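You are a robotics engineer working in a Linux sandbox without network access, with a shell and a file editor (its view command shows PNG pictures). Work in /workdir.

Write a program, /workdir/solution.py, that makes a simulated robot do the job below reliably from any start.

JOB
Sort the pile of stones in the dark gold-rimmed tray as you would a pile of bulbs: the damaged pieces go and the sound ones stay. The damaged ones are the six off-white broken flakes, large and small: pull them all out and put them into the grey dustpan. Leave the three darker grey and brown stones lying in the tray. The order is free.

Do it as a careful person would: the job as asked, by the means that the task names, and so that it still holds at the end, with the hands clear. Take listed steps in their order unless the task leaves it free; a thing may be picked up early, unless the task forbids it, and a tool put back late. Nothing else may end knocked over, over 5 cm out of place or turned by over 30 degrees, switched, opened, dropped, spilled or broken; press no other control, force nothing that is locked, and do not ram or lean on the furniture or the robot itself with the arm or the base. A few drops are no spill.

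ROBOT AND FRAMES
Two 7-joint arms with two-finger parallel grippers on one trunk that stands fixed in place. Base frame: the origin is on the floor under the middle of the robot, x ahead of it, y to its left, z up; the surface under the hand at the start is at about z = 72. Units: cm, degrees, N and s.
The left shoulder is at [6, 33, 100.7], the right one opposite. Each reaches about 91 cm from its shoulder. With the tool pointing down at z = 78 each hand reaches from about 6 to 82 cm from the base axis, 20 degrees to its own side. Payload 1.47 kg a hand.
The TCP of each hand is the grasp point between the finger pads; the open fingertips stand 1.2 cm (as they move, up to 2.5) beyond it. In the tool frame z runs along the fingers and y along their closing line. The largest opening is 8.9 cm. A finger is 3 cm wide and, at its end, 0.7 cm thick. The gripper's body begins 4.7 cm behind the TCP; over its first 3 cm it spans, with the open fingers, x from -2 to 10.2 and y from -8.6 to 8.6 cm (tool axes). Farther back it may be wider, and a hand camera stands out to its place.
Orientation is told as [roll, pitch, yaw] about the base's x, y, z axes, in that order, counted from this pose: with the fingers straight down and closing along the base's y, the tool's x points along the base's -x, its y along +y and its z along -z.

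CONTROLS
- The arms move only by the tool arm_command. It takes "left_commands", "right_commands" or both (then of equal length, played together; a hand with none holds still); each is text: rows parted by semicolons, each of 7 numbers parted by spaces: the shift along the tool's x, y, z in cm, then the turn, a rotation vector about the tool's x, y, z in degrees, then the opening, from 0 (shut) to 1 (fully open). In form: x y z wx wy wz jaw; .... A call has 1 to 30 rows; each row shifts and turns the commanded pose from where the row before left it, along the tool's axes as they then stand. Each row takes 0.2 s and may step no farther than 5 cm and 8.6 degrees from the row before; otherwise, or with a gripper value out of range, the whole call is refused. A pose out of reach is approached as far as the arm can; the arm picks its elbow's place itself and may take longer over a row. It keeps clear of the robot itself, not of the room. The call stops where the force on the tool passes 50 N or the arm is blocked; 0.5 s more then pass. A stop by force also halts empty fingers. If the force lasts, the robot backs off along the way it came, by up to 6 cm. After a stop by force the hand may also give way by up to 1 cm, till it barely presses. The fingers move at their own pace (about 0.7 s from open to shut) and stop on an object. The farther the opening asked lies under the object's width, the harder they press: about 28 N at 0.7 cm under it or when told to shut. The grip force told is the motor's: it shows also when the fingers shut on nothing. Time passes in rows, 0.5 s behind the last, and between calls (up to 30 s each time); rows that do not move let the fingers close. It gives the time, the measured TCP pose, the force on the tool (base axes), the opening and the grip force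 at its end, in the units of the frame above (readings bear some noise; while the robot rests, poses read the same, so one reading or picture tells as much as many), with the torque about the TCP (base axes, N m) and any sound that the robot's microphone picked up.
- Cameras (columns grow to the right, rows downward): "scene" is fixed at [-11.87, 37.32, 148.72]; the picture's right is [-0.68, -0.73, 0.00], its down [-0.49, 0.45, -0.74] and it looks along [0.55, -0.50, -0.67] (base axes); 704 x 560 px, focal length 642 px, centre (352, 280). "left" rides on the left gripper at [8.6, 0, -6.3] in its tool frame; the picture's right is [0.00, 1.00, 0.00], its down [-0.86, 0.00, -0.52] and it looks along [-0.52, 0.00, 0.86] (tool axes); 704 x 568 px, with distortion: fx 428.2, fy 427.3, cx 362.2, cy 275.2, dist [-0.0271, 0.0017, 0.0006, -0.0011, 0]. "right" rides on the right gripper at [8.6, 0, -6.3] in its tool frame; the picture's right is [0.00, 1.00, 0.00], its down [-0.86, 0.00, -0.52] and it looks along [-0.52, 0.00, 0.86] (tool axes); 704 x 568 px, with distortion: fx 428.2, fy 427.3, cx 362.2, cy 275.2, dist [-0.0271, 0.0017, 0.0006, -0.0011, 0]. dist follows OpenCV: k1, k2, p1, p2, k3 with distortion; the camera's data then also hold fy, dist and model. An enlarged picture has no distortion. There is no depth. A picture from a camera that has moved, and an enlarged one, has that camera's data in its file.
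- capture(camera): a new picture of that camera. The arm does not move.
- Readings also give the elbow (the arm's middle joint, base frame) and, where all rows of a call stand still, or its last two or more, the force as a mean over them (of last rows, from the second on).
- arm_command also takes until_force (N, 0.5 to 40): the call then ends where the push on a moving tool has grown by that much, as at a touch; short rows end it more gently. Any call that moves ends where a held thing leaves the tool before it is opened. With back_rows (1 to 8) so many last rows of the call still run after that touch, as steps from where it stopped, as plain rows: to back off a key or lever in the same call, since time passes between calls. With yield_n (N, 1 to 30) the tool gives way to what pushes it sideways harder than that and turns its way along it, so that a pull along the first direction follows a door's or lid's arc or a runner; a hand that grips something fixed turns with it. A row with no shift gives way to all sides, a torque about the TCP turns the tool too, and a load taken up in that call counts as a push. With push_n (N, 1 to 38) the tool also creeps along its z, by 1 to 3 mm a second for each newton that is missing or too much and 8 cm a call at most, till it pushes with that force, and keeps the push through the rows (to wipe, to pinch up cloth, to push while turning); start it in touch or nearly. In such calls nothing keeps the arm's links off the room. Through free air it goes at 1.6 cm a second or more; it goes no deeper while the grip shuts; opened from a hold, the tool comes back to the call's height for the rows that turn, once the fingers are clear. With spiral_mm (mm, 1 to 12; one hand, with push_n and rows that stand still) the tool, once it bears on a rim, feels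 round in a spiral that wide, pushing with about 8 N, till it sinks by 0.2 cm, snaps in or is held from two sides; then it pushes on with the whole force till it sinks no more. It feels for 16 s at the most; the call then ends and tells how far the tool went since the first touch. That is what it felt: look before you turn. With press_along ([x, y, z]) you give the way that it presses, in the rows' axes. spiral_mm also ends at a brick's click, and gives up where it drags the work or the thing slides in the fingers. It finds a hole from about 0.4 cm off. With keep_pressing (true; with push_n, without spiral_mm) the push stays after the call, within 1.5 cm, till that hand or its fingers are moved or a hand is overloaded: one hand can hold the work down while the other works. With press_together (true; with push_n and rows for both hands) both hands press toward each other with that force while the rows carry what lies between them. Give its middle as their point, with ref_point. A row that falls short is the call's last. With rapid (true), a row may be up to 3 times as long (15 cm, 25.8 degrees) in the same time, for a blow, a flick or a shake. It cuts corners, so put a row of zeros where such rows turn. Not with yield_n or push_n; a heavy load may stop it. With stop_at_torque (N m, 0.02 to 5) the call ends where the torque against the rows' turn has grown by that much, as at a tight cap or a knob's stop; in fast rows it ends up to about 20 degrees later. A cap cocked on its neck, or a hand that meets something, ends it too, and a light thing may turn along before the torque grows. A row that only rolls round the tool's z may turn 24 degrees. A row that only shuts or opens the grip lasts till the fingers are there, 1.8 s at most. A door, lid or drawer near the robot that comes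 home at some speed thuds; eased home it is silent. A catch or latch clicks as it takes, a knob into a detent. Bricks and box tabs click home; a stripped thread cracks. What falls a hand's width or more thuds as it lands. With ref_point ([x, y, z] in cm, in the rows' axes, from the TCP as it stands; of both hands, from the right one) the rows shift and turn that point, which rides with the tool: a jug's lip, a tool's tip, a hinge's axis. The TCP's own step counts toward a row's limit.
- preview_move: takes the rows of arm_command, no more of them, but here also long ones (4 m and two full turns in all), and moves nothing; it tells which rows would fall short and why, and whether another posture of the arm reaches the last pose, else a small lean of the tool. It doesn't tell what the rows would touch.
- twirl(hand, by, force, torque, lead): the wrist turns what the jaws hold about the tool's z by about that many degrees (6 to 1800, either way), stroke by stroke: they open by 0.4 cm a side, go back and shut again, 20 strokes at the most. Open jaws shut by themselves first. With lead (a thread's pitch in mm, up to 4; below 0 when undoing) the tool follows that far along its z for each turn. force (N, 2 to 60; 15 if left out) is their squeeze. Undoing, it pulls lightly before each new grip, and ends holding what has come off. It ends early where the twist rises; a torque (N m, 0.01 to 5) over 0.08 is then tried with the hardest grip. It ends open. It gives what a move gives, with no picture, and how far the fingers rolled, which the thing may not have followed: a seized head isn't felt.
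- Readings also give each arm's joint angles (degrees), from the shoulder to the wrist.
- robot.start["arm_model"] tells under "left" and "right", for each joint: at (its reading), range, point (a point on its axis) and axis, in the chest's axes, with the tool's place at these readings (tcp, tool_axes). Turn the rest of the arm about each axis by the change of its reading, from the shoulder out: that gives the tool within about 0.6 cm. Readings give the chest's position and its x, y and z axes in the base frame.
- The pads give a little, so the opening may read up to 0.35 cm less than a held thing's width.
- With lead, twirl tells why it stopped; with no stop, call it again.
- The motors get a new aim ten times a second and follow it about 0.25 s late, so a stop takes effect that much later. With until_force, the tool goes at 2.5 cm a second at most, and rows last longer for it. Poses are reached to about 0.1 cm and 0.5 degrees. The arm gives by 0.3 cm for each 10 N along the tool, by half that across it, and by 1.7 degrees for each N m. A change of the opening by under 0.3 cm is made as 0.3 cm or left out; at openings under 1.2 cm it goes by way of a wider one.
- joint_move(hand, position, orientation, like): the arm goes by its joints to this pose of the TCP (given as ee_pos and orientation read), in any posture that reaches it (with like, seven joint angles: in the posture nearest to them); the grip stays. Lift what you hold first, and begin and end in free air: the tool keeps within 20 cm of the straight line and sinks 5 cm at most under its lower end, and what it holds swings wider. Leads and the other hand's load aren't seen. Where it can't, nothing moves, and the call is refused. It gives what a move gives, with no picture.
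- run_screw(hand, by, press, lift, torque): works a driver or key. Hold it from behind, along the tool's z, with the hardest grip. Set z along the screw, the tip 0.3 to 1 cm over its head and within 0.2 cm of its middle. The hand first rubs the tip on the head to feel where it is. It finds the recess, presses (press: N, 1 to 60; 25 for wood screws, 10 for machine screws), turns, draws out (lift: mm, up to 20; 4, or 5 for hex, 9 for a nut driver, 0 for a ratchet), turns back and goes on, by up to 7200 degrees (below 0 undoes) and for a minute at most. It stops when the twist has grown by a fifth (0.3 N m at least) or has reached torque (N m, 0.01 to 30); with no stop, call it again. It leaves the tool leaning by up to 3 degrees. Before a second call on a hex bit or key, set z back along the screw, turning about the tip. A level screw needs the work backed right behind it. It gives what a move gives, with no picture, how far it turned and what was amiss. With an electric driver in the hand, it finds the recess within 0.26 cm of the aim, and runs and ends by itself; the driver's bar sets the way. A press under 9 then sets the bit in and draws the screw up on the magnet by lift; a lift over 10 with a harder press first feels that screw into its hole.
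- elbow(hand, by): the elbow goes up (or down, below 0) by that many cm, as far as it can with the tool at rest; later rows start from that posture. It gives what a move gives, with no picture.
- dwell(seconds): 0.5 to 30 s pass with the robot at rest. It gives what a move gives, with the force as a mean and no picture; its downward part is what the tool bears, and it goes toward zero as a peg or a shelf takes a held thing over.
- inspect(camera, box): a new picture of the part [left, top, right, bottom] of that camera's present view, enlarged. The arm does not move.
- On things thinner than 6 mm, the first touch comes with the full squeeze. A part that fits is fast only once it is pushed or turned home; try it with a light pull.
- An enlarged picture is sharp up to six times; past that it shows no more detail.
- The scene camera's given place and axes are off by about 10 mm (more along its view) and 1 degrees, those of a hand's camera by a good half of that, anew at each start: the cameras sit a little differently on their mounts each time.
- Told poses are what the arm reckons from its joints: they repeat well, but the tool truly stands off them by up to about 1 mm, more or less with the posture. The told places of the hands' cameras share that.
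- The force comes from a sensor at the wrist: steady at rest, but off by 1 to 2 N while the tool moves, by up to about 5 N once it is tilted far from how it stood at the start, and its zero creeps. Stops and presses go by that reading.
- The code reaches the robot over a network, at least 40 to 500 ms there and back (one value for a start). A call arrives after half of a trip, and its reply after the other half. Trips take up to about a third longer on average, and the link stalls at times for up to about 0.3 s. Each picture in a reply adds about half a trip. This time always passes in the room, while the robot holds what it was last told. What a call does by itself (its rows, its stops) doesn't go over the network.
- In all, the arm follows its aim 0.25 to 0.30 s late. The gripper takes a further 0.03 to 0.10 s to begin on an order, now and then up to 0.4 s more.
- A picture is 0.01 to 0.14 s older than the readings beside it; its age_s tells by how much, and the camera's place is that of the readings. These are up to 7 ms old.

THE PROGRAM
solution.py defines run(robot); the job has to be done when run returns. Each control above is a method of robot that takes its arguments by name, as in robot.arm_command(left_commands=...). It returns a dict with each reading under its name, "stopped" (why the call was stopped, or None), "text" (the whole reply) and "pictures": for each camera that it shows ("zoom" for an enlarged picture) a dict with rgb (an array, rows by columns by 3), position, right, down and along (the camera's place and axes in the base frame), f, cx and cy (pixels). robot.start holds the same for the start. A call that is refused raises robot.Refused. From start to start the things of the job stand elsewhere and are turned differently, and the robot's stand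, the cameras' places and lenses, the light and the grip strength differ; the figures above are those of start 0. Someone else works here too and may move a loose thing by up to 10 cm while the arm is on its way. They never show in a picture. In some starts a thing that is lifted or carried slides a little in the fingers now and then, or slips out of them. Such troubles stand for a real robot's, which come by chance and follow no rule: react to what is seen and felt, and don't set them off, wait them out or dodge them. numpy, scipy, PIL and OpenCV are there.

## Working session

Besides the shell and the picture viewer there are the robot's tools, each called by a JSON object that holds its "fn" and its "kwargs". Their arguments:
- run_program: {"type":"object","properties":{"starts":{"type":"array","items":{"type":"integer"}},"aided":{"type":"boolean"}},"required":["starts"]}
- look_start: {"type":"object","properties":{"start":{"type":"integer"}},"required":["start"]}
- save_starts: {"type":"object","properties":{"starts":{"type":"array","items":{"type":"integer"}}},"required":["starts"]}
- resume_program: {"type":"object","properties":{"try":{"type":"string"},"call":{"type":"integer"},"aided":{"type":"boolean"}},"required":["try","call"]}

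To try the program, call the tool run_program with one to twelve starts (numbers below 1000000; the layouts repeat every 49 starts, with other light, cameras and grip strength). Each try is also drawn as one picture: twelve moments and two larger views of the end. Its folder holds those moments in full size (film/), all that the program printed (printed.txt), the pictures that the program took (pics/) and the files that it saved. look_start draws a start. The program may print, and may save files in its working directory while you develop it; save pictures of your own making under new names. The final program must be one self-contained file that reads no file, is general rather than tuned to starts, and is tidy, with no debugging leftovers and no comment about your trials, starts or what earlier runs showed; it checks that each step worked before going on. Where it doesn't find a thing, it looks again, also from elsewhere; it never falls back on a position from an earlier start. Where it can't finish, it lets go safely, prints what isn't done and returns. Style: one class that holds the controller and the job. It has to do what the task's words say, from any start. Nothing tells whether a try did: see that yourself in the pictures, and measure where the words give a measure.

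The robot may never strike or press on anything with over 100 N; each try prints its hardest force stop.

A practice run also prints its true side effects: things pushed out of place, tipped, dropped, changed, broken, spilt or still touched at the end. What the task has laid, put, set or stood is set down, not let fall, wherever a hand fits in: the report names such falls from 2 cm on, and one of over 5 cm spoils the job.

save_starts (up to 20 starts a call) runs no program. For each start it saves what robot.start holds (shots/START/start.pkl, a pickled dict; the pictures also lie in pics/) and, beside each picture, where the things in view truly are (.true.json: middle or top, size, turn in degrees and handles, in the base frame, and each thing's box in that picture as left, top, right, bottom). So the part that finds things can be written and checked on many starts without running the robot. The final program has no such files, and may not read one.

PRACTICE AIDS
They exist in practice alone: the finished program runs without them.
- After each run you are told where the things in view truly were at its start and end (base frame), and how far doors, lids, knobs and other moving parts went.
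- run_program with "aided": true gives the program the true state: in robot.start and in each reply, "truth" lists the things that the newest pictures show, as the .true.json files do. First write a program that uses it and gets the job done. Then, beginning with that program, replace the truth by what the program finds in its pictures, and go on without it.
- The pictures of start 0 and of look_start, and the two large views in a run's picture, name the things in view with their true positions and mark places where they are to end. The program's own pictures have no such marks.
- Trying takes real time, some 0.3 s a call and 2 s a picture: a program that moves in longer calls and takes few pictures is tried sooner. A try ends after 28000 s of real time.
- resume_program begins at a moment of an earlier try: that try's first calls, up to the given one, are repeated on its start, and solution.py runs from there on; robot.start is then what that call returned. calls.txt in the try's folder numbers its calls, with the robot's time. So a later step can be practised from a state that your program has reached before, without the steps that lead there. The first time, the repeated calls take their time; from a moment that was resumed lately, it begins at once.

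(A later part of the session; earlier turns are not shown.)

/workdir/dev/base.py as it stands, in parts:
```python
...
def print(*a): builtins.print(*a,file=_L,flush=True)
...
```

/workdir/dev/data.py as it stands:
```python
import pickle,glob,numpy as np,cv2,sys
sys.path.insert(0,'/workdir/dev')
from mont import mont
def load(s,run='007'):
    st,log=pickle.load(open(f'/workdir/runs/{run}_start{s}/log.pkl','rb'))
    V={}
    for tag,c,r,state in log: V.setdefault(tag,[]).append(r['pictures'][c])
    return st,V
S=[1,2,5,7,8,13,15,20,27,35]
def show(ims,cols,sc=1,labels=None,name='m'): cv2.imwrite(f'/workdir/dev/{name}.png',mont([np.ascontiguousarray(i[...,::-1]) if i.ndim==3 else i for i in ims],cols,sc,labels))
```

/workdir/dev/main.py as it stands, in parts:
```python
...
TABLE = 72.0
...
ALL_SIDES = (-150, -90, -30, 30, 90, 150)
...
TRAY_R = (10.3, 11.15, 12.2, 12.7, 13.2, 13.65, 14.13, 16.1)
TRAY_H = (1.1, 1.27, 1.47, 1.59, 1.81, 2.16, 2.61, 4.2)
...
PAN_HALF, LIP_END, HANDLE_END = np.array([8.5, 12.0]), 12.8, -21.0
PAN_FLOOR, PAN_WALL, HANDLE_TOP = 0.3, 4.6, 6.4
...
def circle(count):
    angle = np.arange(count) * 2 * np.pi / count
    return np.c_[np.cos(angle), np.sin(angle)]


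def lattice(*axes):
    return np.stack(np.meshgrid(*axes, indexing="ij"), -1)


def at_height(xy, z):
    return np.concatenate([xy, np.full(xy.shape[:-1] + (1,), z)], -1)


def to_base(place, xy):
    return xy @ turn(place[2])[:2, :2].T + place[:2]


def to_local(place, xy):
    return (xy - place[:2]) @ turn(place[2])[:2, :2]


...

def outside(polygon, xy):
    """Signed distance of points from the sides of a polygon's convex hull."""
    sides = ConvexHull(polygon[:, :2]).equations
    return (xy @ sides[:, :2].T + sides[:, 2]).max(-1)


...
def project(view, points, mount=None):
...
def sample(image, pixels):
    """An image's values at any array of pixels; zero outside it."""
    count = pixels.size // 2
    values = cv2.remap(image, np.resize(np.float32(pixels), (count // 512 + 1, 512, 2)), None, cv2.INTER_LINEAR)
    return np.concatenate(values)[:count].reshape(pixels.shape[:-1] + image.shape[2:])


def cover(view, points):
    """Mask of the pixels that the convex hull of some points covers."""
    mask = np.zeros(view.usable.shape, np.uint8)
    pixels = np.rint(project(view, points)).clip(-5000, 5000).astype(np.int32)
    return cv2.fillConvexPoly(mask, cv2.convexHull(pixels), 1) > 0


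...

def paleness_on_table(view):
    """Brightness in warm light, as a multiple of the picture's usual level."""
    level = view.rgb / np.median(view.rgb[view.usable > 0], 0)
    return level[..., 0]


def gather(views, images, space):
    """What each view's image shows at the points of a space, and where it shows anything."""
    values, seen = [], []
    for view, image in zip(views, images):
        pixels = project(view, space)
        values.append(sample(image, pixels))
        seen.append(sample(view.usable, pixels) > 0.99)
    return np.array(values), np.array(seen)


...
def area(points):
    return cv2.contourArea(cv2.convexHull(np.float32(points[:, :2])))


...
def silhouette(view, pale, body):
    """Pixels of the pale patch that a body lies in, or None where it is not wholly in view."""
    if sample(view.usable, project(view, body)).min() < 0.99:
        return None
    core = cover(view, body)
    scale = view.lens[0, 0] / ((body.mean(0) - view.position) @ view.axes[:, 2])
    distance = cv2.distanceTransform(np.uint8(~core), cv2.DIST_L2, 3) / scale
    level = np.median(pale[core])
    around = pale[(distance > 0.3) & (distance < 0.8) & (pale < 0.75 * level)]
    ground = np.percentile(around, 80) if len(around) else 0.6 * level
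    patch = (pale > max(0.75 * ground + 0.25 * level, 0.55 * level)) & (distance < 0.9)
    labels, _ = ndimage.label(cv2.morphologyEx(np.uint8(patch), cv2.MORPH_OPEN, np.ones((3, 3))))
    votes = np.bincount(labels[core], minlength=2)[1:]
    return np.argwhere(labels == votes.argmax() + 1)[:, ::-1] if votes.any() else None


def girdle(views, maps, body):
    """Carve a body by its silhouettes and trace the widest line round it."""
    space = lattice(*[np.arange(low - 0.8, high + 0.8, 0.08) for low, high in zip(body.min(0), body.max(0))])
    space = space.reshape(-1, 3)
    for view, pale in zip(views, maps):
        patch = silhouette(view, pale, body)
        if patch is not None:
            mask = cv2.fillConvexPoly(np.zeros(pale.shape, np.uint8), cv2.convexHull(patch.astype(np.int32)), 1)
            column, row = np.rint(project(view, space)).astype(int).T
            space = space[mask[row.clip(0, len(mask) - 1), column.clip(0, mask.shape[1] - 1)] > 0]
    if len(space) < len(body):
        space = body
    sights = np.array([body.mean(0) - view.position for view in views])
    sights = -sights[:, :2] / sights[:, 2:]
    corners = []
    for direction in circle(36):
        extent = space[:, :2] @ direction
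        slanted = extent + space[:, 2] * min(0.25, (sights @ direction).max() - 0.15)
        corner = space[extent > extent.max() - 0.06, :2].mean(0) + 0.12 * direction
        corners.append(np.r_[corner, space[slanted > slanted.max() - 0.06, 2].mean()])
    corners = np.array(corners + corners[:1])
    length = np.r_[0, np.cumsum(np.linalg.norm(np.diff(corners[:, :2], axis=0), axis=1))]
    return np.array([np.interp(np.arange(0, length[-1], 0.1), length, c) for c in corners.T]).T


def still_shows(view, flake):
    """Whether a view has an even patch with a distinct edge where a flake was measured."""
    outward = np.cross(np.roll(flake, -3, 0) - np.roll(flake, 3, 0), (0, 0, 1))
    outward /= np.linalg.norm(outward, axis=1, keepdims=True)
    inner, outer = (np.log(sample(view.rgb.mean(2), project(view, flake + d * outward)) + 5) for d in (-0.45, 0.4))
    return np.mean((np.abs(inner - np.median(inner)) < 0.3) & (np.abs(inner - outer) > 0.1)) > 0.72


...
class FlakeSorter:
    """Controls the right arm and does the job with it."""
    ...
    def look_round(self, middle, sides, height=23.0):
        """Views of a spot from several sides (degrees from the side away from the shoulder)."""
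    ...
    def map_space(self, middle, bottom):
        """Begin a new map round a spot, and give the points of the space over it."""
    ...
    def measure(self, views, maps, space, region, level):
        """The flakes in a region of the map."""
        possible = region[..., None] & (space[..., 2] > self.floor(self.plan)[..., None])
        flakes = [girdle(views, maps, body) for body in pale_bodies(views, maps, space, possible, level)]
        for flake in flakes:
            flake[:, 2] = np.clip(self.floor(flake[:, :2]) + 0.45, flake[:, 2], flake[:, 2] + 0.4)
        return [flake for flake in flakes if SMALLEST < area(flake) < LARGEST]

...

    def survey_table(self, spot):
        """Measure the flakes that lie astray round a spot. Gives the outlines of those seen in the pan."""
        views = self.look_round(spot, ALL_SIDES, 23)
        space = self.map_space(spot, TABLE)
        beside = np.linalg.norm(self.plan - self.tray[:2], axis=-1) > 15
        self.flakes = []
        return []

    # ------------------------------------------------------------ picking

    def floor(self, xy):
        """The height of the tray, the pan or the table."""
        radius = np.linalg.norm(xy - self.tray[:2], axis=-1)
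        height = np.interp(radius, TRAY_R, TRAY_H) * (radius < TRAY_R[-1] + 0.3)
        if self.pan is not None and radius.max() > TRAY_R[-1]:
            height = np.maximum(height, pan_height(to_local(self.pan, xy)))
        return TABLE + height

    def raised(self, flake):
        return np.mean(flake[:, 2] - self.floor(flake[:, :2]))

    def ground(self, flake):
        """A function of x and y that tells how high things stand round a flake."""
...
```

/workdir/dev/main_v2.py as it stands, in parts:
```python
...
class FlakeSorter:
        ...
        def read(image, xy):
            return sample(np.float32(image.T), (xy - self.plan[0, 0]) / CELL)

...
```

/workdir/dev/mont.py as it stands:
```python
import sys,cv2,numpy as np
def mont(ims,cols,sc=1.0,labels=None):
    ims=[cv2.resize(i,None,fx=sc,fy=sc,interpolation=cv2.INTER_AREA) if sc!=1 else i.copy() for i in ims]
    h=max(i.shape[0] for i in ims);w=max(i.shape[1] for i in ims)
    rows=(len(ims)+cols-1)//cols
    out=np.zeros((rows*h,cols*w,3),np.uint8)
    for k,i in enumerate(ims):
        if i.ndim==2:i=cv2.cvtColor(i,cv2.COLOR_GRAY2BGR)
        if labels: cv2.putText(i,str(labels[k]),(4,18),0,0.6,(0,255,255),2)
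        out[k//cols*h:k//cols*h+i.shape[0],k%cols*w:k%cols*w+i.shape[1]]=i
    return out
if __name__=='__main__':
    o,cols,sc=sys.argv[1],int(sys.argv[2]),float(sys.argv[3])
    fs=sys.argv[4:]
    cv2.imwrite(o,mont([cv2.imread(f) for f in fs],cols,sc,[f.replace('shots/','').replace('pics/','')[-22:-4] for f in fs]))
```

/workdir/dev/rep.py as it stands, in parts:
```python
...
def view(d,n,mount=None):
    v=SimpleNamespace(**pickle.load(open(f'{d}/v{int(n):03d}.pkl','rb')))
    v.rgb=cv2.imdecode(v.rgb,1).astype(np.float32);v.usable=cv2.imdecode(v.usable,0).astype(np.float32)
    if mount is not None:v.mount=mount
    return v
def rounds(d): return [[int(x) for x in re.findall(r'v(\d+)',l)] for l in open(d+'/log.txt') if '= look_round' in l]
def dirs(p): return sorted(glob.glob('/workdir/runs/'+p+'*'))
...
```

```bash
cd /workdir && cat dev/trace.py dev/drop.py dev/rep.py dev/picks.py; ls dev runs | head -150
```

```text
# ---- dev tracing
import time as _time, pickle as _pickle
np.set_printoptions(suppress=True,precision=2,linewidth=250)
_L=open('log.txt','w');_D=[0];_N=[0];_EV=[]
_Q=[0]
def _quiet(f):
    def g(*a,**k):
        _Q[0]+=1
        try: return f(*a,**k)
        finally: _Q[0]-=1
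    return g
def _log(*a):
    if not _Q[0]: print('  '*_D[0]+' '.join(str(x) for x in a),file=_L,flush=True)
def _fmt(x):
    if isinstance(x,np.ndarray): return str(x) if x.size<=6 else 'mean'+str(x.reshape(-1,x.shape[-1]).mean(0))
    if isinstance(x,SimpleNamespace): return 'v%s'%getattr(x,'n','') if hasattr(x,'rgb') else '{'+' '.join(k+'='+_fmt(v) for k,v in vars(x).items() if k!='points')+'}'
    if isinstance(x,(list,tuple)): return '('+','.join(_fmt(v) for v in x)+')'
    if isinstance(x,float) or isinstance(x,np.floating): return '%.2f'%x
    return getattr(x,'__name__',None) or str(x)
def _wrap(name,f,meth=True):
    def g(*a,**k):
        args=' '.join([_fmt(x) for x in a[meth:]]+[n+'='+_fmt(v) for n,v in k.items()])
        if name=='move':
            r=f(*a,**k);st=a[0].state;h=k.get('hand','right')
            _log('#%d'%_N[0],'move',args,'->',r,a[0].pose(h),'F',st[h+'_contact_force'],'gap',st[h+'_finger_gap'],st[h+'_grasp_force'],'t',st['time_s'],(st['stopped'] or '')[30:75])
            return r
        if name in('look','look_scene'):
            r=f(*a,**k);r.n=_N[0];_log('#%d'%_N[0],name)
            d=dict(vars(r));d['rgb']=cv2.imencode('.png',np.uint8(np.rint(r.rgb)))[1];d['usable']=cv2.imencode('.png',np.uint8(r.usable))[1]
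            d.update(tray=a[0].tray,pan=a[0].pan,pose=a[0].pose(),gap=a[0].gap(),flakes=a[0].flakes,truth=_EV[-1] if _EV else None)
            _pickle.dump(d,open('v%03d.pkl'%_N[0],'wb'));return r
        _log(name,args);_D[0]+=1;t=_time.process_time()
        try: r=f(*a,**k)
        finally: _D[0]-=1
        _log('=',name,_fmt(r),'cpu %.1f'%(_time.process_time()-t))
        if name.startswith('survey'): _log('   flakes',_fmt(a[0].flakes),'tray',a[0].tray,'mount',a[0].mount*[1,1,1,57,57,57])
        return r
    return g
for _n,_f in list(vars(FlakeSorter).items()):
    if callable(_f) and _n not in('__init__','pose','gap','holding','rise','feel','ground','raised','raise_elbow','floor','place_of','surface'): setattr(FlakeSorter,_n,_wrap(_n,_f))
locate=_wrap('locate',locate,False);plan_grip=_wrap('plan_grip',plan_grip,False);plan_rake=_wrap('plan_rake',_quiet(plan_rake),False)
class _R:
    def __init__(s,r): s.r=r;s.start=r.start;s.Refused=r.Refused
    def __getattr__(s,n):
        def g(**k):
            _N[0]+=1;r=getattr(s.r,n)(**k)
            if 'truth' in r:_EV[:]=[r['truth']]
            if n not in('arm_command','capture'):_log('#%d'%_N[0],n,r.get('right_joint angles'))
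            return r
        return g
def run(robot):
    FlakeSorter(_R(robot)).run()


# ---- dev: simulated slips
_DROPS={}
_carry0=FlakeSorter.carry;_CN=[0]
def _carry(self,outline,taken,hang):
    _CN[0]+=1
    rng=np.random.default_rng(int(abs(self.robot.start['right_ee_pos'][0])*100)+_CN[0])
    if _CN[0] in _DROPS:
        start,goal=self.pose(),self.plan_spot(outline,taken);goal[2]=start[2]=TABLE+HANDLE_TOP+1+hang
        k=_DROPS[_CN[0]]
        P=np.linspace(start,goal,60);r=np.linalg.norm(P[:,:2]-self.tray[:2],axis=1);ph=pan_height(to_local(self.pan,P[:,:2]))
        if k=='table':p=P[rng.choice(np.flatnonzero((r>16.5)&(ph==0)))]
        elif k=='tray':p=P[rng.choice(np.flatnonzero(r<16))]
        elif k=='pan':p=P[rng.choice(np.flatnonzero(ph>0))]
        elif k=='any':p=P[rng.integers(60)]
        elif k=='rim':p=P[np.flatnonzero(r>17)[0]]
        elif k=='wall':p=P[np.flatnonzero(ph>0)[0]-2]
        else: p=np.r_[to_base(self.pan,np.array(k,float)),goal[2:]]
        self.rise(goal[2],step=1);self.move(p,step=2.5)
        low=max(self.floor(p[:2]+np.array([q*circle(16) for q in (0,1.5,3,4.5,6)])).max()+0.8,TABLE+3)
        self.move(np.r_[p[:2],min(low+hang,p[2]),p[3:]],step=0.5,until_force=3)
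        self.move(self.pose(),self.gap()+1.5);self.move(self.pose(),0);_log('DROP',k,p)
        return False
    return _carry0(self,outline,taken,hang)
FlakeSorter.carry=_carry
import pickle,glob,re,cv2,numpy as np,time,sys
from types import SimpleNamespace
import main as M
from data import show
np.set_printoptions(suppress=True,precision=2,linewidth=220)
FL=np.array([[9.1,-3.9,74.3],[8.1,2.9,75.2],[0,-.6,75.5],[-1.9,9.2,74.2],[-8.9,1.8,73.7],[-4.6,-8,74]])
def view(d,n,mount=None):
    v=SimpleNamespace(**pickle.load(open(f'{d}/v{int(n):03d}.pkl','rb')))
    v.rgb=cv2.imdecode(v.rgb,1).astype(np.float32);v.usable=cv2.imdecode(v.usable,0).astype(np.float32)
    if mount is not None:v.mount=mount
    return v
def rounds(d): return [[int(x) for x in re.findall(r'v(\d+)',l)] for l in open(d+'/log.txt') if '= look_round' in l]
def dirs(p): return sorted(glob.glob('/workdir/runs/'+p+'*'))
def snap(c): return np.array([45+5*round((c[0]-45)/5),8+5*round((c[1]-8)/5)],float)
def job(d,k):
    R=rounds(d);J=M.FlakeSorter(SimpleNamespace(start=None));tv=[view(d,n,J.mount) for n in R[k]];J.pan=tv[0].pan
    tr=M.locate(tv,M.tray_pattern,tv[0].tray,(8,8))[0];J.find=lambda *a:(tr,tv);J.survey_tray();J.tv=tv;return J
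def draw(J,sc=14,shove=False,quiet=False):
    sp=np.arange(-15,15,1/sc);xy=M.lattice(sp,sp)+J.tray[:2]
    im=J.im.copy() if hasattr(J,"im") else np.uint8(np.median([M.sample(v.rgb,M.project(v,M.at_height(xy,74.))) for v in J.tv],0))
    g=lambda p:np.rint((p[...,:2]-xy[0,0])*sc).astype(np.int32)[...,::-1].copy()
    for c in cv2.findContours(np.uint8(J.stones),cv2.RETR_LIST,cv2.CHAIN_APPROX_NONE)[0]:cv2.polylines(im,[g(J.plan[c[:,0,1],c[:,0,0]])],1,(255,128,0))
    F=sorted(J.flakes,key=len)[::-1];keep=J.flakes
    for n,f in enumerate(F):
        J.flakes=F[n:];cv2.polylines(im,[g(f)],1,(0,0,255));T=J.ground(f)
        if isinstance(T,tuple):T=T[0]
        t=time.time();p=M.plan_grip(f,T,[]);m=f.mean(0)-np.r_[J.tray[:2],0];e=np.linalg.norm(FL[:,:2]-m[:2],axis=1);tag=str(e.argmin()) if e.min()<.6 else '?'
        def tips(pose,o,c):
            P=M.finger_points(o);P=P[P[:,2]==0,:2]
            for q in g(M.to_base(pose[[0,1,3]],P)):cv2.circle(im,tuple(q.tolist()),1,c)
        txt='\n  %s %s r%.2f'%(tag,m[:2],J.raised(f))
        if p.score>-5:
            tips(p.level,p.opening,(0,255,0) if p.score>.1 else (255,0,0))
            txt+=' az %.0f %s w %.2f bite %.2f score %.2f'%((p.level[3]+90)%180,p.level[4:],p.width,p.bite,p.score)
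        if p.score-.5*(M.PROPPED<J.raised(f)<M.PERCHED)<.1:
            r=M.plan_rake(f,J.floor,T,[])
            if r.score>-5:
                cv2.arrowedLine(im,tuple(g(r.start).tolist()),tuple(g(r.start[:2]+r.way).tolist()),(255,0,255),2);tips(r.start,r.opening,(255,0,255))
                txt+=' RAKE %s %s %.2f t%.1f'%(r.way,r.start[4:],r.score,time.time()-t)
        if not quiet or tag in '01?' or p.score<.2:print(txt,end='')
        else:print(' %s:%.2f'%(tag,p.score),end='')
    J.flakes=keep
    return im
import re,sys,glob,numpy as np
np.set_printoptions(suppress=True,precision=2,linewidth=200)
FL=np.array([[9.1,-3.9],[8.1,2.6],[0,-.6],[-1.9,9.2],[-8.9,1.8],[-4.6,-8]])
def ext(g): return np.sqrt(5.5**2-(g/2-.93)**2)-2.95
A=lambda s:np.array(s.split(),float)
def parse(d):
    out=[];tray=None;cur=None
    for l in open(d+'/log.txt'):
        l=l.strip()
        if m:=re.search(r'flakes \((.*)\) tray \[(.*?)\]',l):
            tray=A(m[2])[:2]
            if cur:cur[1].append('S%d'%m[1].count('mean'))
        elif m:=re.match(r'(pick|shove) mean\[(.*?)\]',l):
            p=A(m[2])-np.r_[tray,0];e=np.linalg.norm(FL-p[:2],axis=1);cur=[str(e.argmin()) if e.min()<.8 else '?',[m[1][0]+'(%.1f,%.1f,%.2f)'%tuple(p)]];out.append(cur);ph='pick'
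        elif cur is None:continue
        elif m:=re.match(r'= plan_grip \{score=(\S+) level=\[(.*?)\].*width=([-.0-9]+)()',l):
            p=A(m[2]);cur[1].append('| s%s az%.0f (%.1f,%.1f) l(%.2f,%.2f) w%s d%s'%(m[1],(p[3]+90)%180,*(p[:2]-tray),*p[4:],m[3],m[4]));zp=p[2]
        elif m:=re.match(r'#(\d+) move \[.*?\](.*)-> (\w+) \[(.*?)\] F \[(.*?)\] gap (\S+) (\S+) t \S+ ?(.*)',l):
            p=A(m[4]);g=float(m[6])
            if ph=='pick' and 'until_force' in m[2] and float(m[7])<5 and not ('4.00' in m[2] and m[3]=='True'): cur[1].append('#%s tip%.2f b%.2f'%(m[1],p[2]-ext(g),zp-p[2]+ext(g)))
            if ph=='pick' and m[2].strip()=='0':cur[1].append('gap%.2f F%s'%(g,m[5].split(',')[2]))
            if 'left the' in m[8] and ph!='pick':cur[1].append('SLIP#%s@%s'%(m[1],p[:3].round(0)))
            if 'limit' in m[8] or 'block' in m[8]:cur[1].append('FORCESTOP#'+m[1])
        elif m:=re.match(r'rake \{score=(\S+) start=\[(.*?)\].*way=\[(.*?)\]',l):cur[1].append('RAKE s%s way[%s]'%(m[1],m[3]));ph='rake'
        elif l.startswith('= pick'):ph='carry';cur[1].append('MISS' if 'None' in l else 'HELD')
        elif l.startswith('= deliver'):cur[1].append('in' if 'True' in l else 'LOST')
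    return out
if __name__=='__main__':
  for d in sorted(glob.glob('/workdir/runs/'+sys.argv[1]+'*')):
    for i,t in parse(d):
        t=' '.join(t)
        if len(sys.argv)<3 or i in sys.argv[2] or ('!' in sys.argv[2] and re.search('MISS|LOST|FORCE',t)):print(d.split('start')[1],i,t)
dev:
C.pkl
E.pkl
H.pkl
JJ.pkl
JJ2.pkl
SP.pkl
base.py
cal.py
cal2.py
col.py
data.py
drop.py
exp1.py
exp2.py
hull.py
loc.py
m.png
m2.png
main.py
main_v2.py
main_v3.py
mk.py
mont.py
picks.py
rep.py
starts.json
stats.py
stats2.py
t1.py
t10.py
t11.py
t12.py
t13.py
t14.py
t15.py
t16.py
t17.py
t18.py
t2.py
t3.py
t4.py
t5.py
t6.py
t7.py
t8.py
t9.py
tr.py
trace.py
var.json

runs:
004_start0
005_start0
005_start1
005_start10
005_start11
005_start12
005_start2
005_start3
005_start4
005_start5
005_start6
005_start7
005_start9
006_start0
007_start1
007_start13
007_start15
007_start2
007_start20
007_start27
007_start35
007_start5
007_start7
007_start8
008_start0
008_start1
008_start2
008_start3
008_start4
008_start6
009_start100
009_start101
009_start102
009_start103
009_start106
009_start109
010_start100
010_start103
010_start109
010_start110
010_start111
010_start112
011_start103
012_start103
013_start103
014_start103
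015_start100
015_start103
015_start109
015_start113
016_start103
017_start103
017_start111
017_start114
017_start115
```

```bash
cd /workdir/dev && cat data.py | head -60; cat > t19.py <<'E'
from rep import *
ims=[];lab=[]
for d in dirs('017'):
    R=rounds(d)
    for r in R[-5:]:
        v=view(d,r[2]);ims.append(np.uint8(v.rgb));lab.append(d[-3:]+' %d'%r[2])
show(ims,5,0.5,lab)
E
python t19.py; df -h /workdir | tail -1; du -sh /workdir/runs
```

```text
import pickle,glob,numpy as np,cv2,sys
sys.path.insert(0,'/workdir/dev')
from mont import mont
def load(s,run='007'):
    st,log=pickle.load(open(f'/workdir/runs/{run}_start{s}/log.pkl','rb'))
    V={}
    for tag,c,r,state in log: V.setdefault(tag,[]).append(r['pictures'][c])
    return st,V
S=[1,2,5,7,8,13,15,20,27,35]
def show(ims,cols,sc=1,labels=None,name='m'): cv2.imwrite(f'/workdir/dev/{name}.png',mont([np.ascontiguousarray(i[...,::-1]) if i.ndim==3 else i for i in ims],cols,sc,labels))
/dev/vda        252G  3.7G   78G   5% /
1.7G	/workdir/runs
```

View /workdir/dev/m.png

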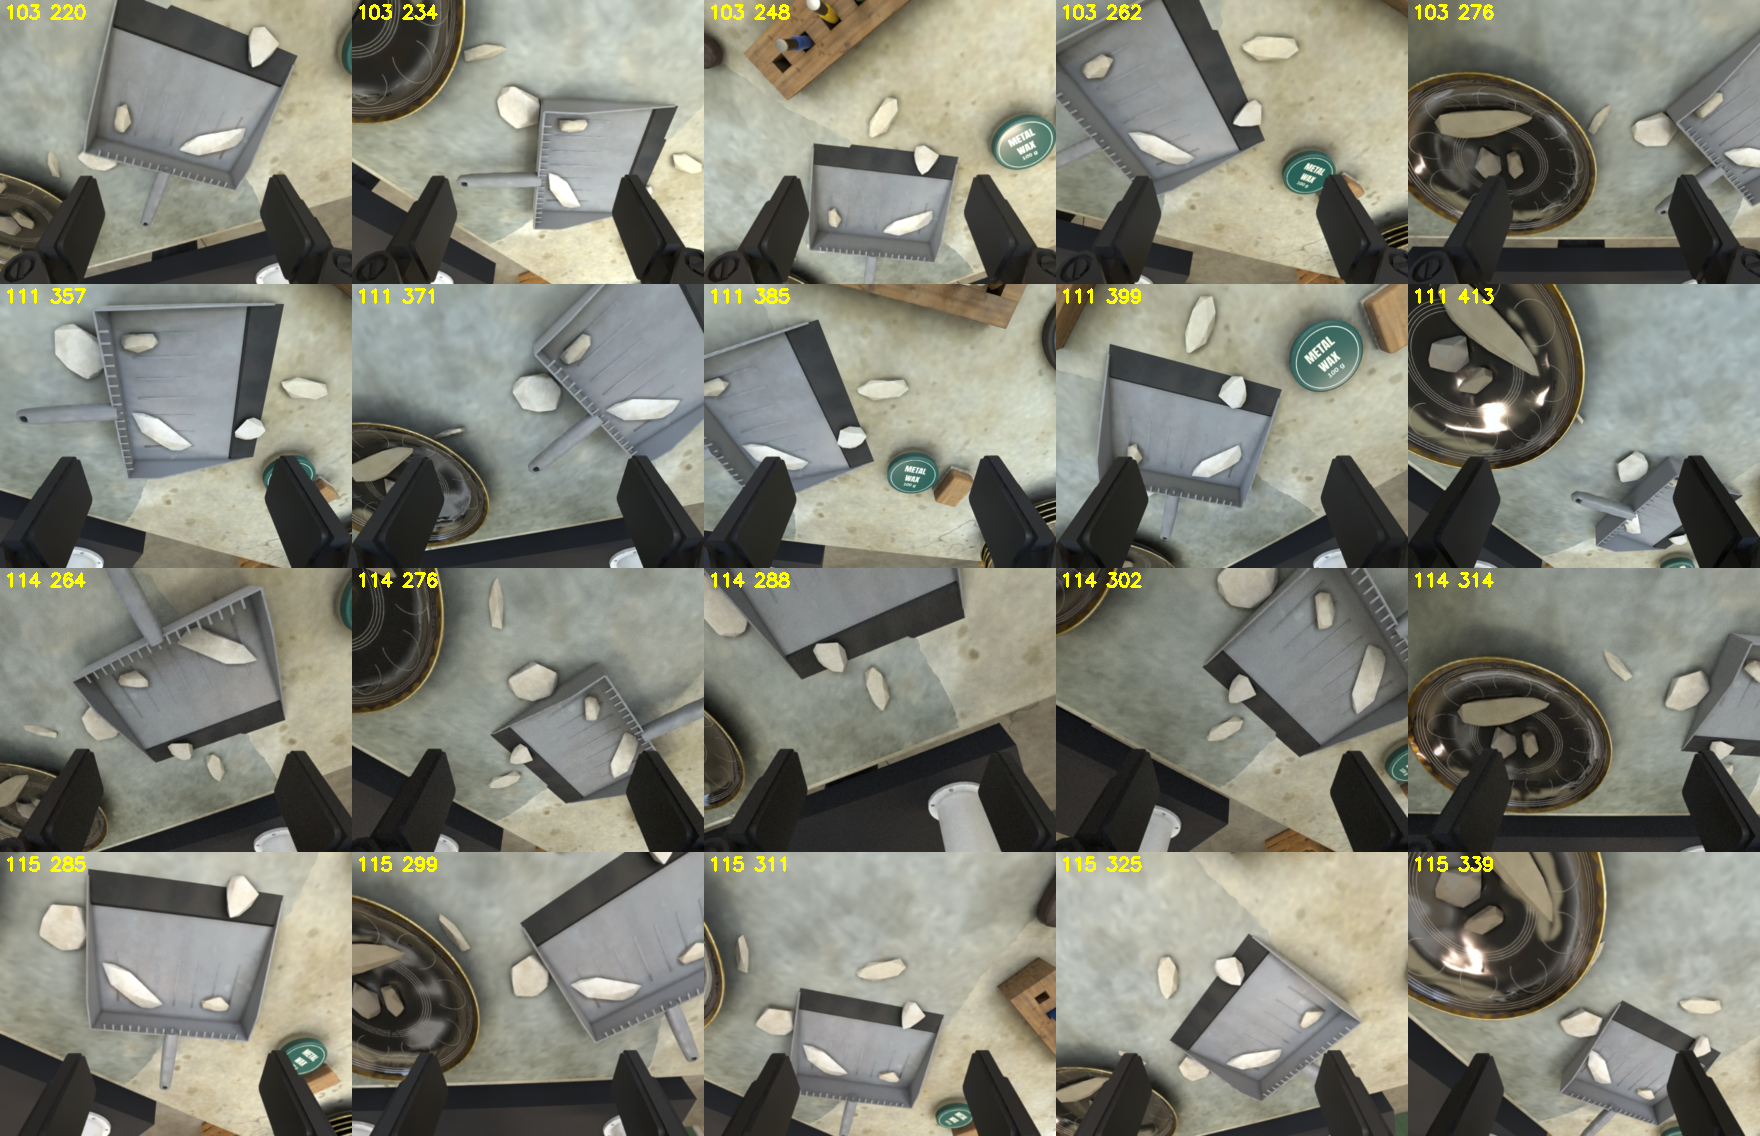

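```bash
cd /workdir/dev && cat > t19.py <<'E'
from rep import *
ims=[];lab=[]
def n(x,a,b): return np.uint8(np.clip((x-a)/(b-a),0,1)*255)[...,None].repeat(3,2)
for d,ns in zip(dirs('017'),((234,248),(385,),(276,),(299,))):
    for k in ns:
        v=view(d,k);L=np.log(cv2.GaussianBlur(v.rgb,(0,0),1)+4)
        mg=L[...,0]+.4*L[...,2]-1.4*L[...,1];w=L[...,0]-L[...,2]
        b=v.rgb[...,2];bg=cv2.resize(cv2.medianBlur(np.uint8(cv2.resize(b,None,fx=.25,fy=.25)),41),b.shape[::-1]).astype(float)
        ims+=[np.uint8(v.rgb),n(mg-np.median(mg),-.08,.08),n(w-np.median(w),-.2,.2),n(np.log((b+4)/(bg+4)),-.5,.5)]
show(ims,4,0.55)
E
python t19.py
```

```text
(no output)
```

View /workdir/dev/m.png

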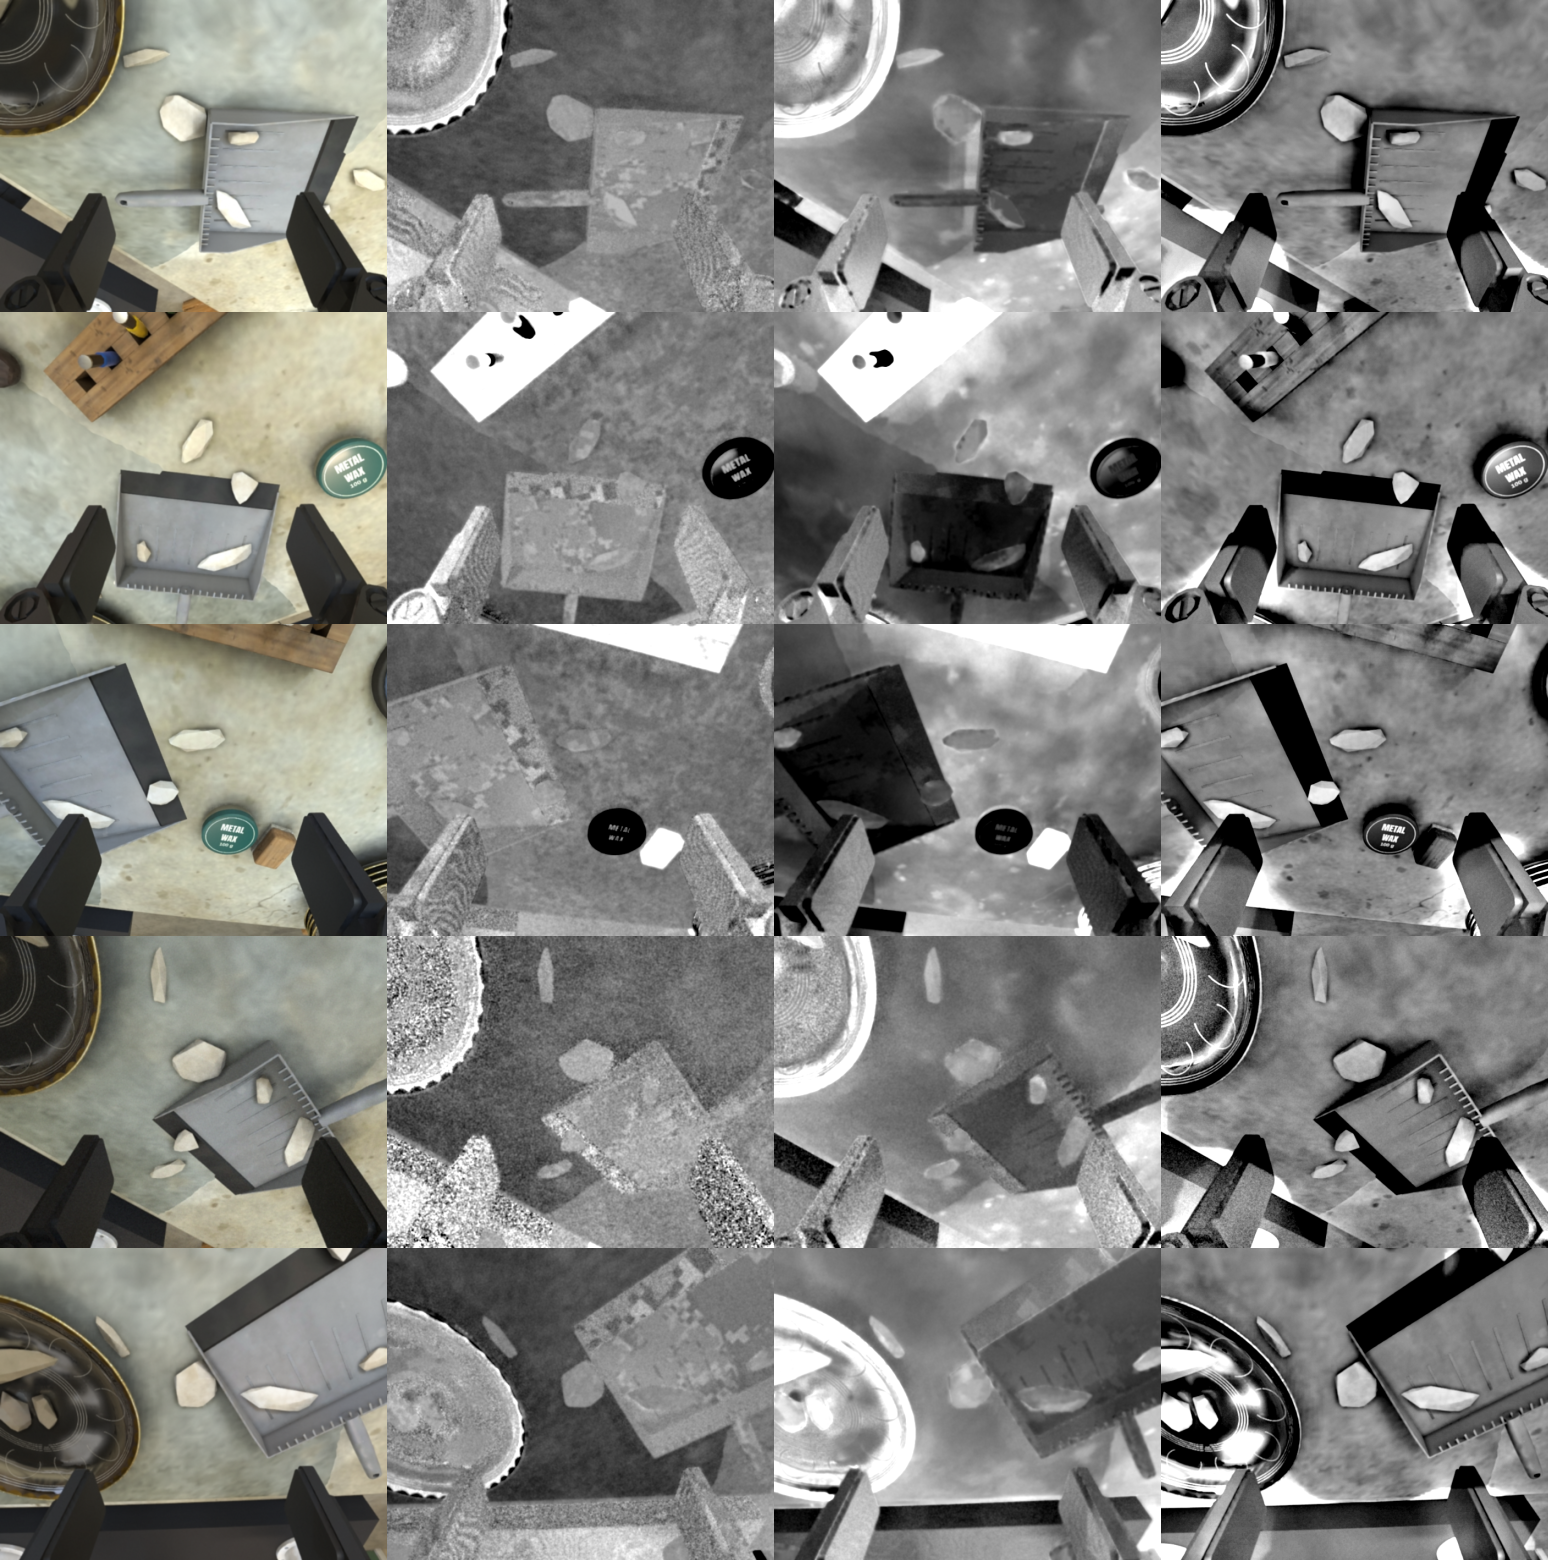

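```bash
cd /workdir/dev && cp main.py main_v4.py && python - <<'E'
s=open('main.py').read()
a=s.index('def paleness_on_table');b=s.index('def gather')
s=s[:a]+'''def paleness_outside(view, pan_floor):
    """How much lighter and less green each pixel is than the table or the pan's floor round it."""
    level = np.log(cv2.GaussianBlur(view.rgb, (0, 0), 0.8) + 4)
    tone = np.stack([level[..., 1], level @ (1.0, -1.4, 0.4)], -1)
    usual = tone.copy()
    for region in (pan_floor, ~pan_floor):
        coarse, plain = tone[4::8, 4::8], (region & (view.usable > 0))[4::8, 4::8]
        if plain.any():
            plain &= (np.abs(coarse - np.percentile(coarse[plain], 60, 0)) < (0.5, 0.06)).all(-1)
            nearest = ndimage.distance_transform_edt(~plain, return_distances=False, return_indices=True)
            smooth = ndimage.median_filter(coarse[tuple(nearest)], (23, 23, 1))
            usual[region] = cv2.resize(smooth, region.shape[::-1])[region]
    lighter, pinker = np.moveaxis(tone - usual, -1, 0)
    return np.float32((6.5 * lighter + 50 * pinker).clip(0, 3) * (pinker < 0.08))


'''+s[b:]
a=s.index('def outside(polygon')
s=s[:a]+'''def pan_parts(pan):
    """The corners of the pan's floor, of its three walls and of its handle."""
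    def block(xs, ys, bottom, tops):
        corners = np.array([(x, y, z) for x, top in zip(xs, tops) for y in ys for z in (bottom, top)])
        return np.c_[to_base(pan, corners[:, :2]), TABLE + corners[:, 2]]

    (back, _), side, top = -PAN_HALF, PAN_HALF[1], PAN_WALL
    walls = [block((back, -5, LIP_END), (y - 0.5, y + 0.5), 0, (top, top, 0.5)) for y in (-side, side)]
    return [block((back, LIP_END), (-side, side), 0, (PAN_FLOOR, 0)), *walls,
            block((back - 0.8, back + 0.5), (-side, side), 0, (top, top)),
            block((HANDLE_END - 0.5, back), (-1.6, 1.6), 2, (HANDLE_TOP, top))]


'''+s[a:]
s=s.replace('''    """Pixels of the pale patch that a body lies in, or None where it is not wholly in view."""
    if sample(view.usable, project(view, body)).min() < 0.99:
        return None
    core = cover(view, body)
''','''    """Pixels of the pale patch that a body lies in, or None where it is largely out of view."""
    if sample(view.usable, project(view, body)).mean() < 0.6:
        return None
    core = cover(view, body)
''').replace("level = np.median(pale[core])","level = np.median(pale[core & (view.usable > 0)])")
s=s.replace("mask = cv2.fillConvexPoly(np.zeros(pale.shape, np.uint8), cv2.convexHull(patch.astype(np.int32)), 1)","mask = cv2.fillConvexPoly(np.uint8(view.usable == 0), cv2.convexHull(patch.astype(np.int32)), 1)")
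a=s.index('    def survey_table');b=s.index('    # ------------------------------------------------------------ picking')
s=s[:a]+'''    def survey_table(self, spot):
        """Measure the flakes that lie astray round a spot. Gives the outlines of those seen in the pan."""
        views = self.look_round(spot, ALL_SIDES)
        space = self.map_space(spot, TABLE)
        floor, *screens = pan_parts(self.pan)
        screens.append(at_height(self.tray[:2] + (TRAY_R[-1] + 0.3) * circle(48), TABLE + TRAY_H[-1]))
        for view in views:
            for screen in screens:
                view.usable[cover(view, screen)] = 0
        maps = [paleness_outside(view, cover(view, floor)) for view in views]
        self.maps=maps
        beside = np.linalg.norm(self.plan - self.tray[:2], axis=-1) > 15
        self.flakes, inside = [], []
        for flake in self.measure(views, maps, space, beside, 1.08):
            outline = to_local(self.pan, flake[:, :2])
            if (np.abs(outline.mean(0)) < PAN_HALF - 0.3).all():
                inside.append(outline)
            else:
                self.flakes.append(flake)
        return inside

'''+s[b:]
open('main.py','w').write(s)
E
cat > t20.py <<'E'
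from rep import *
ims=[];lab=[];mp=[]
for d in dirs(sys.argv[1] if len(sys.argv)>1 else '017'):
    txt=open(d+'/log.txt').read()
    for m in re.finditer(r'\n *survey_table \[(.*?)\](?:.|\n)*?= look_round (.*)',txt):
        spot=np.array(m[1].split(),float);r=[int(x) for x in re.findall(r'v(\d+)',m[2])]
        tv=[view(d,n) for n in r];J=M.FlakeSorter(SimpleNamespace(start=None));J.pan=tv[0].pan;J.tray=tv[0].tray;J.look_round=lambda *a:tv
        t=time.time();ins=J.survey_table(spot);t=time.time()-t
        sc=12;sp=np.arange(-15.5,15.5,1/sc);xy=M.lattice(sp,sp)+spot[:2]
        im=np.uint8(np.median([M.sample(v.rgb,M.project(v,M.at_height(xy,72.8))) for v in tv],0))
        g=lambda p:np.rint((p[...,:2]-xy[0,0])*sc).astype(np.int32)[...,::-1].copy()
        for f in J.flakes:cv2.polylines(im,[g(f)],1,(255,0,0))
        for f in ins:cv2.polylines(im,[g(M.to_base(J.pan,f))],1,(0,0,255))
        ims.append(im);lab.append(d[-3:]+' %d'%r[0])
        if hasattr(J,'maps'):mp.append(np.uint8(np.stack([J.maps[2]*80,J.maps[2]*80,np.maximum(J.maps[2]*80,150*(1-tv[2].usable))],-1)))
        print(lab[-1],'%.1fs'%t,len(ins),[(f.mean(0).round(1).tolist(),round(M.area(f),1),sum(M.still_shows(v,f) for v in tv)) for f in J.flakes])
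show(ims,5,1,lab)
if mp:show(mp,5,.5,lab,'m2')
E
python t20.py
```

```text
103 216 1.6s 2 [([56.3, -13.5, 74.6], 20.6, np.int64(0)), ([61.7, -40.4, 74.0], 3.9, np.int64(3)), ([63.1, -41.9, 72.7], 7.2, np.int64(5)), ([72.1, -39.8, 72.8], 15.6, np.int64(4))]
103 230 1.5s 2 [([56.8, -12.4, 74.8], 35.9, np.int64(0)), ([58.1, -3.5, 72.5], 7.5, np.int64(6))]
103 244 1.0s 0 [([63.2, -41.8, 72.7], 6.7, np.int64(4)), ([72.3, -39.9, 72.7], 15.0, np.int64(6))]
103 258 1.2s 1 [([62.6, -41.3, 73.2], 11.6, np.int64(6)), ([72.2, -39.9, 72.7], 15.2, np.int64(6))]
103 272 1.2s 0 [([56.8, -12.5, 74.6], 35.7, np.int64(0)), ([57.7, -3.2, 73.5], 8.2, np.int64(0))]
111 353 1.6s 2 [([42.4, -26.1, 72.7], 9.8, np.int64(0)), ([56.7, -22.6, 74.2], 43.0, np.int64(0)), ([56.8, -48.3, 73.3], 12.3, np.int64(6)), ([65.7, -50.5, 73.1], 9.5, np.int64(4))]
111 367 1.4s 2 [([42.2, -26.0, 72.4], 9.0, np.int64(0)), ([56.8, -22.4, 75.5], 43.6, np.int64(0))]
111 381 1.1s 1 [([56.8, -48.3, 73.3], 12.6, np.int64(6)), ([66.0, -51.7, 72.7], 15.4, np.int64(6))]
111 395 1.3s 1 [([56.8, -48.3, 73.3], 12.4, np.int64(6)), ([66.0, -51.7, 72.8], 15.4, np.int64(6))]
111 409 1.0s 0 [([57.0, -19.9, 74.0], 13.9, np.int64(4)), ([66.2, 5.9, 72.5], 6.7, np.int64(0))]
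114 260 1.5s 2 [([43.1, -27.2, 73.6], 12.1, np.int64(6)), ([54.7, -20.5, 74.1], 34.1, np.int64(0))]
114 272 1.4s 1 [([42.9, -27.3, 73.5], 12.7, np.int64(5)), ([54.4, -19.8, 75.1], 41.4, np.int64(0)), ([58.6, -8.5, 72.5], 8.0, np.int64(6))]
114 284 1.2s 0 [([22.3, -19.8, 72.4], 4.1, np.int64(3)), ([33.6, -40.0, 72.8], 16.2, np.int64(0)), ([35.5, -30.2, 72.7], 16.3, np.int64(6)), ([43.1, -27.3, 73.4], 12.7, np.int64(6)), ([50.3, -19.9, 74.8], 11.3, np.int64(0))]
114 298 1.8s 2 [([35.5, -30.1, 72.7], 16.0, np.int64(6)), ([34.4, -39.6, 73.0], 10.0, np.int64(0)), ([43.1, -27.3, 73.5], 12.0, np.int64(6)), ([54.6, -19.9, 74.2], 44.4, np.int64(0))]
114 310 1.3s 0 [([54.0, -19.1, 74.9], 33.8, np.int64(0)), ([58.4, -8.5, 72.5], 8.0, np.int64(6))]
115 281 1.6s 2 [([47.7, -12.0, 73.8], 24.0, np.int64(0)), ([49.2, -13.3, 75.2], 13.8, np.int64(0)), ([64.3, -25.6, 73.3], 11.6, np.int64(6)), ([65.6, -16.2, 73.4], 11.7, np.int64(3))]
115 295 1.5s 1 [([47.8, -11.1, 73.6], 42.0, np.int64(0)), ([53.8, 0.1, 73.9], 17.0, np.int64(0))]
115 307 1.4s 0 [([51.0, -11.2, 74.0], 10.8, np.int64(0)), ([53.7, -1.7, 73.2], 5.9, np.int64(2)), ([64.5, -25.7, 73.3], 11.4, np.int64(6)), ([66.8, -16.6, 72.8], 15.4, np.int64(6))]
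115 321 1.4s 1 [([49.5, -12.2, 73.5], 27.2, np.int64(0)), ([64.4, -25.7, 73.4], 11.5, np.int64(6)), ([66.7, -16.5, 72.7], 15.5, np.int64(6))]
115 335 1.4s 0 [([48.1, -10.9, 73.6], 39.9, np.int64(0)), ([53.9, -0.1, 74.7], 19.0, np.int64(0)), ([66.5, -16.3, 72.9], 13.7, np.int64(5))]
```

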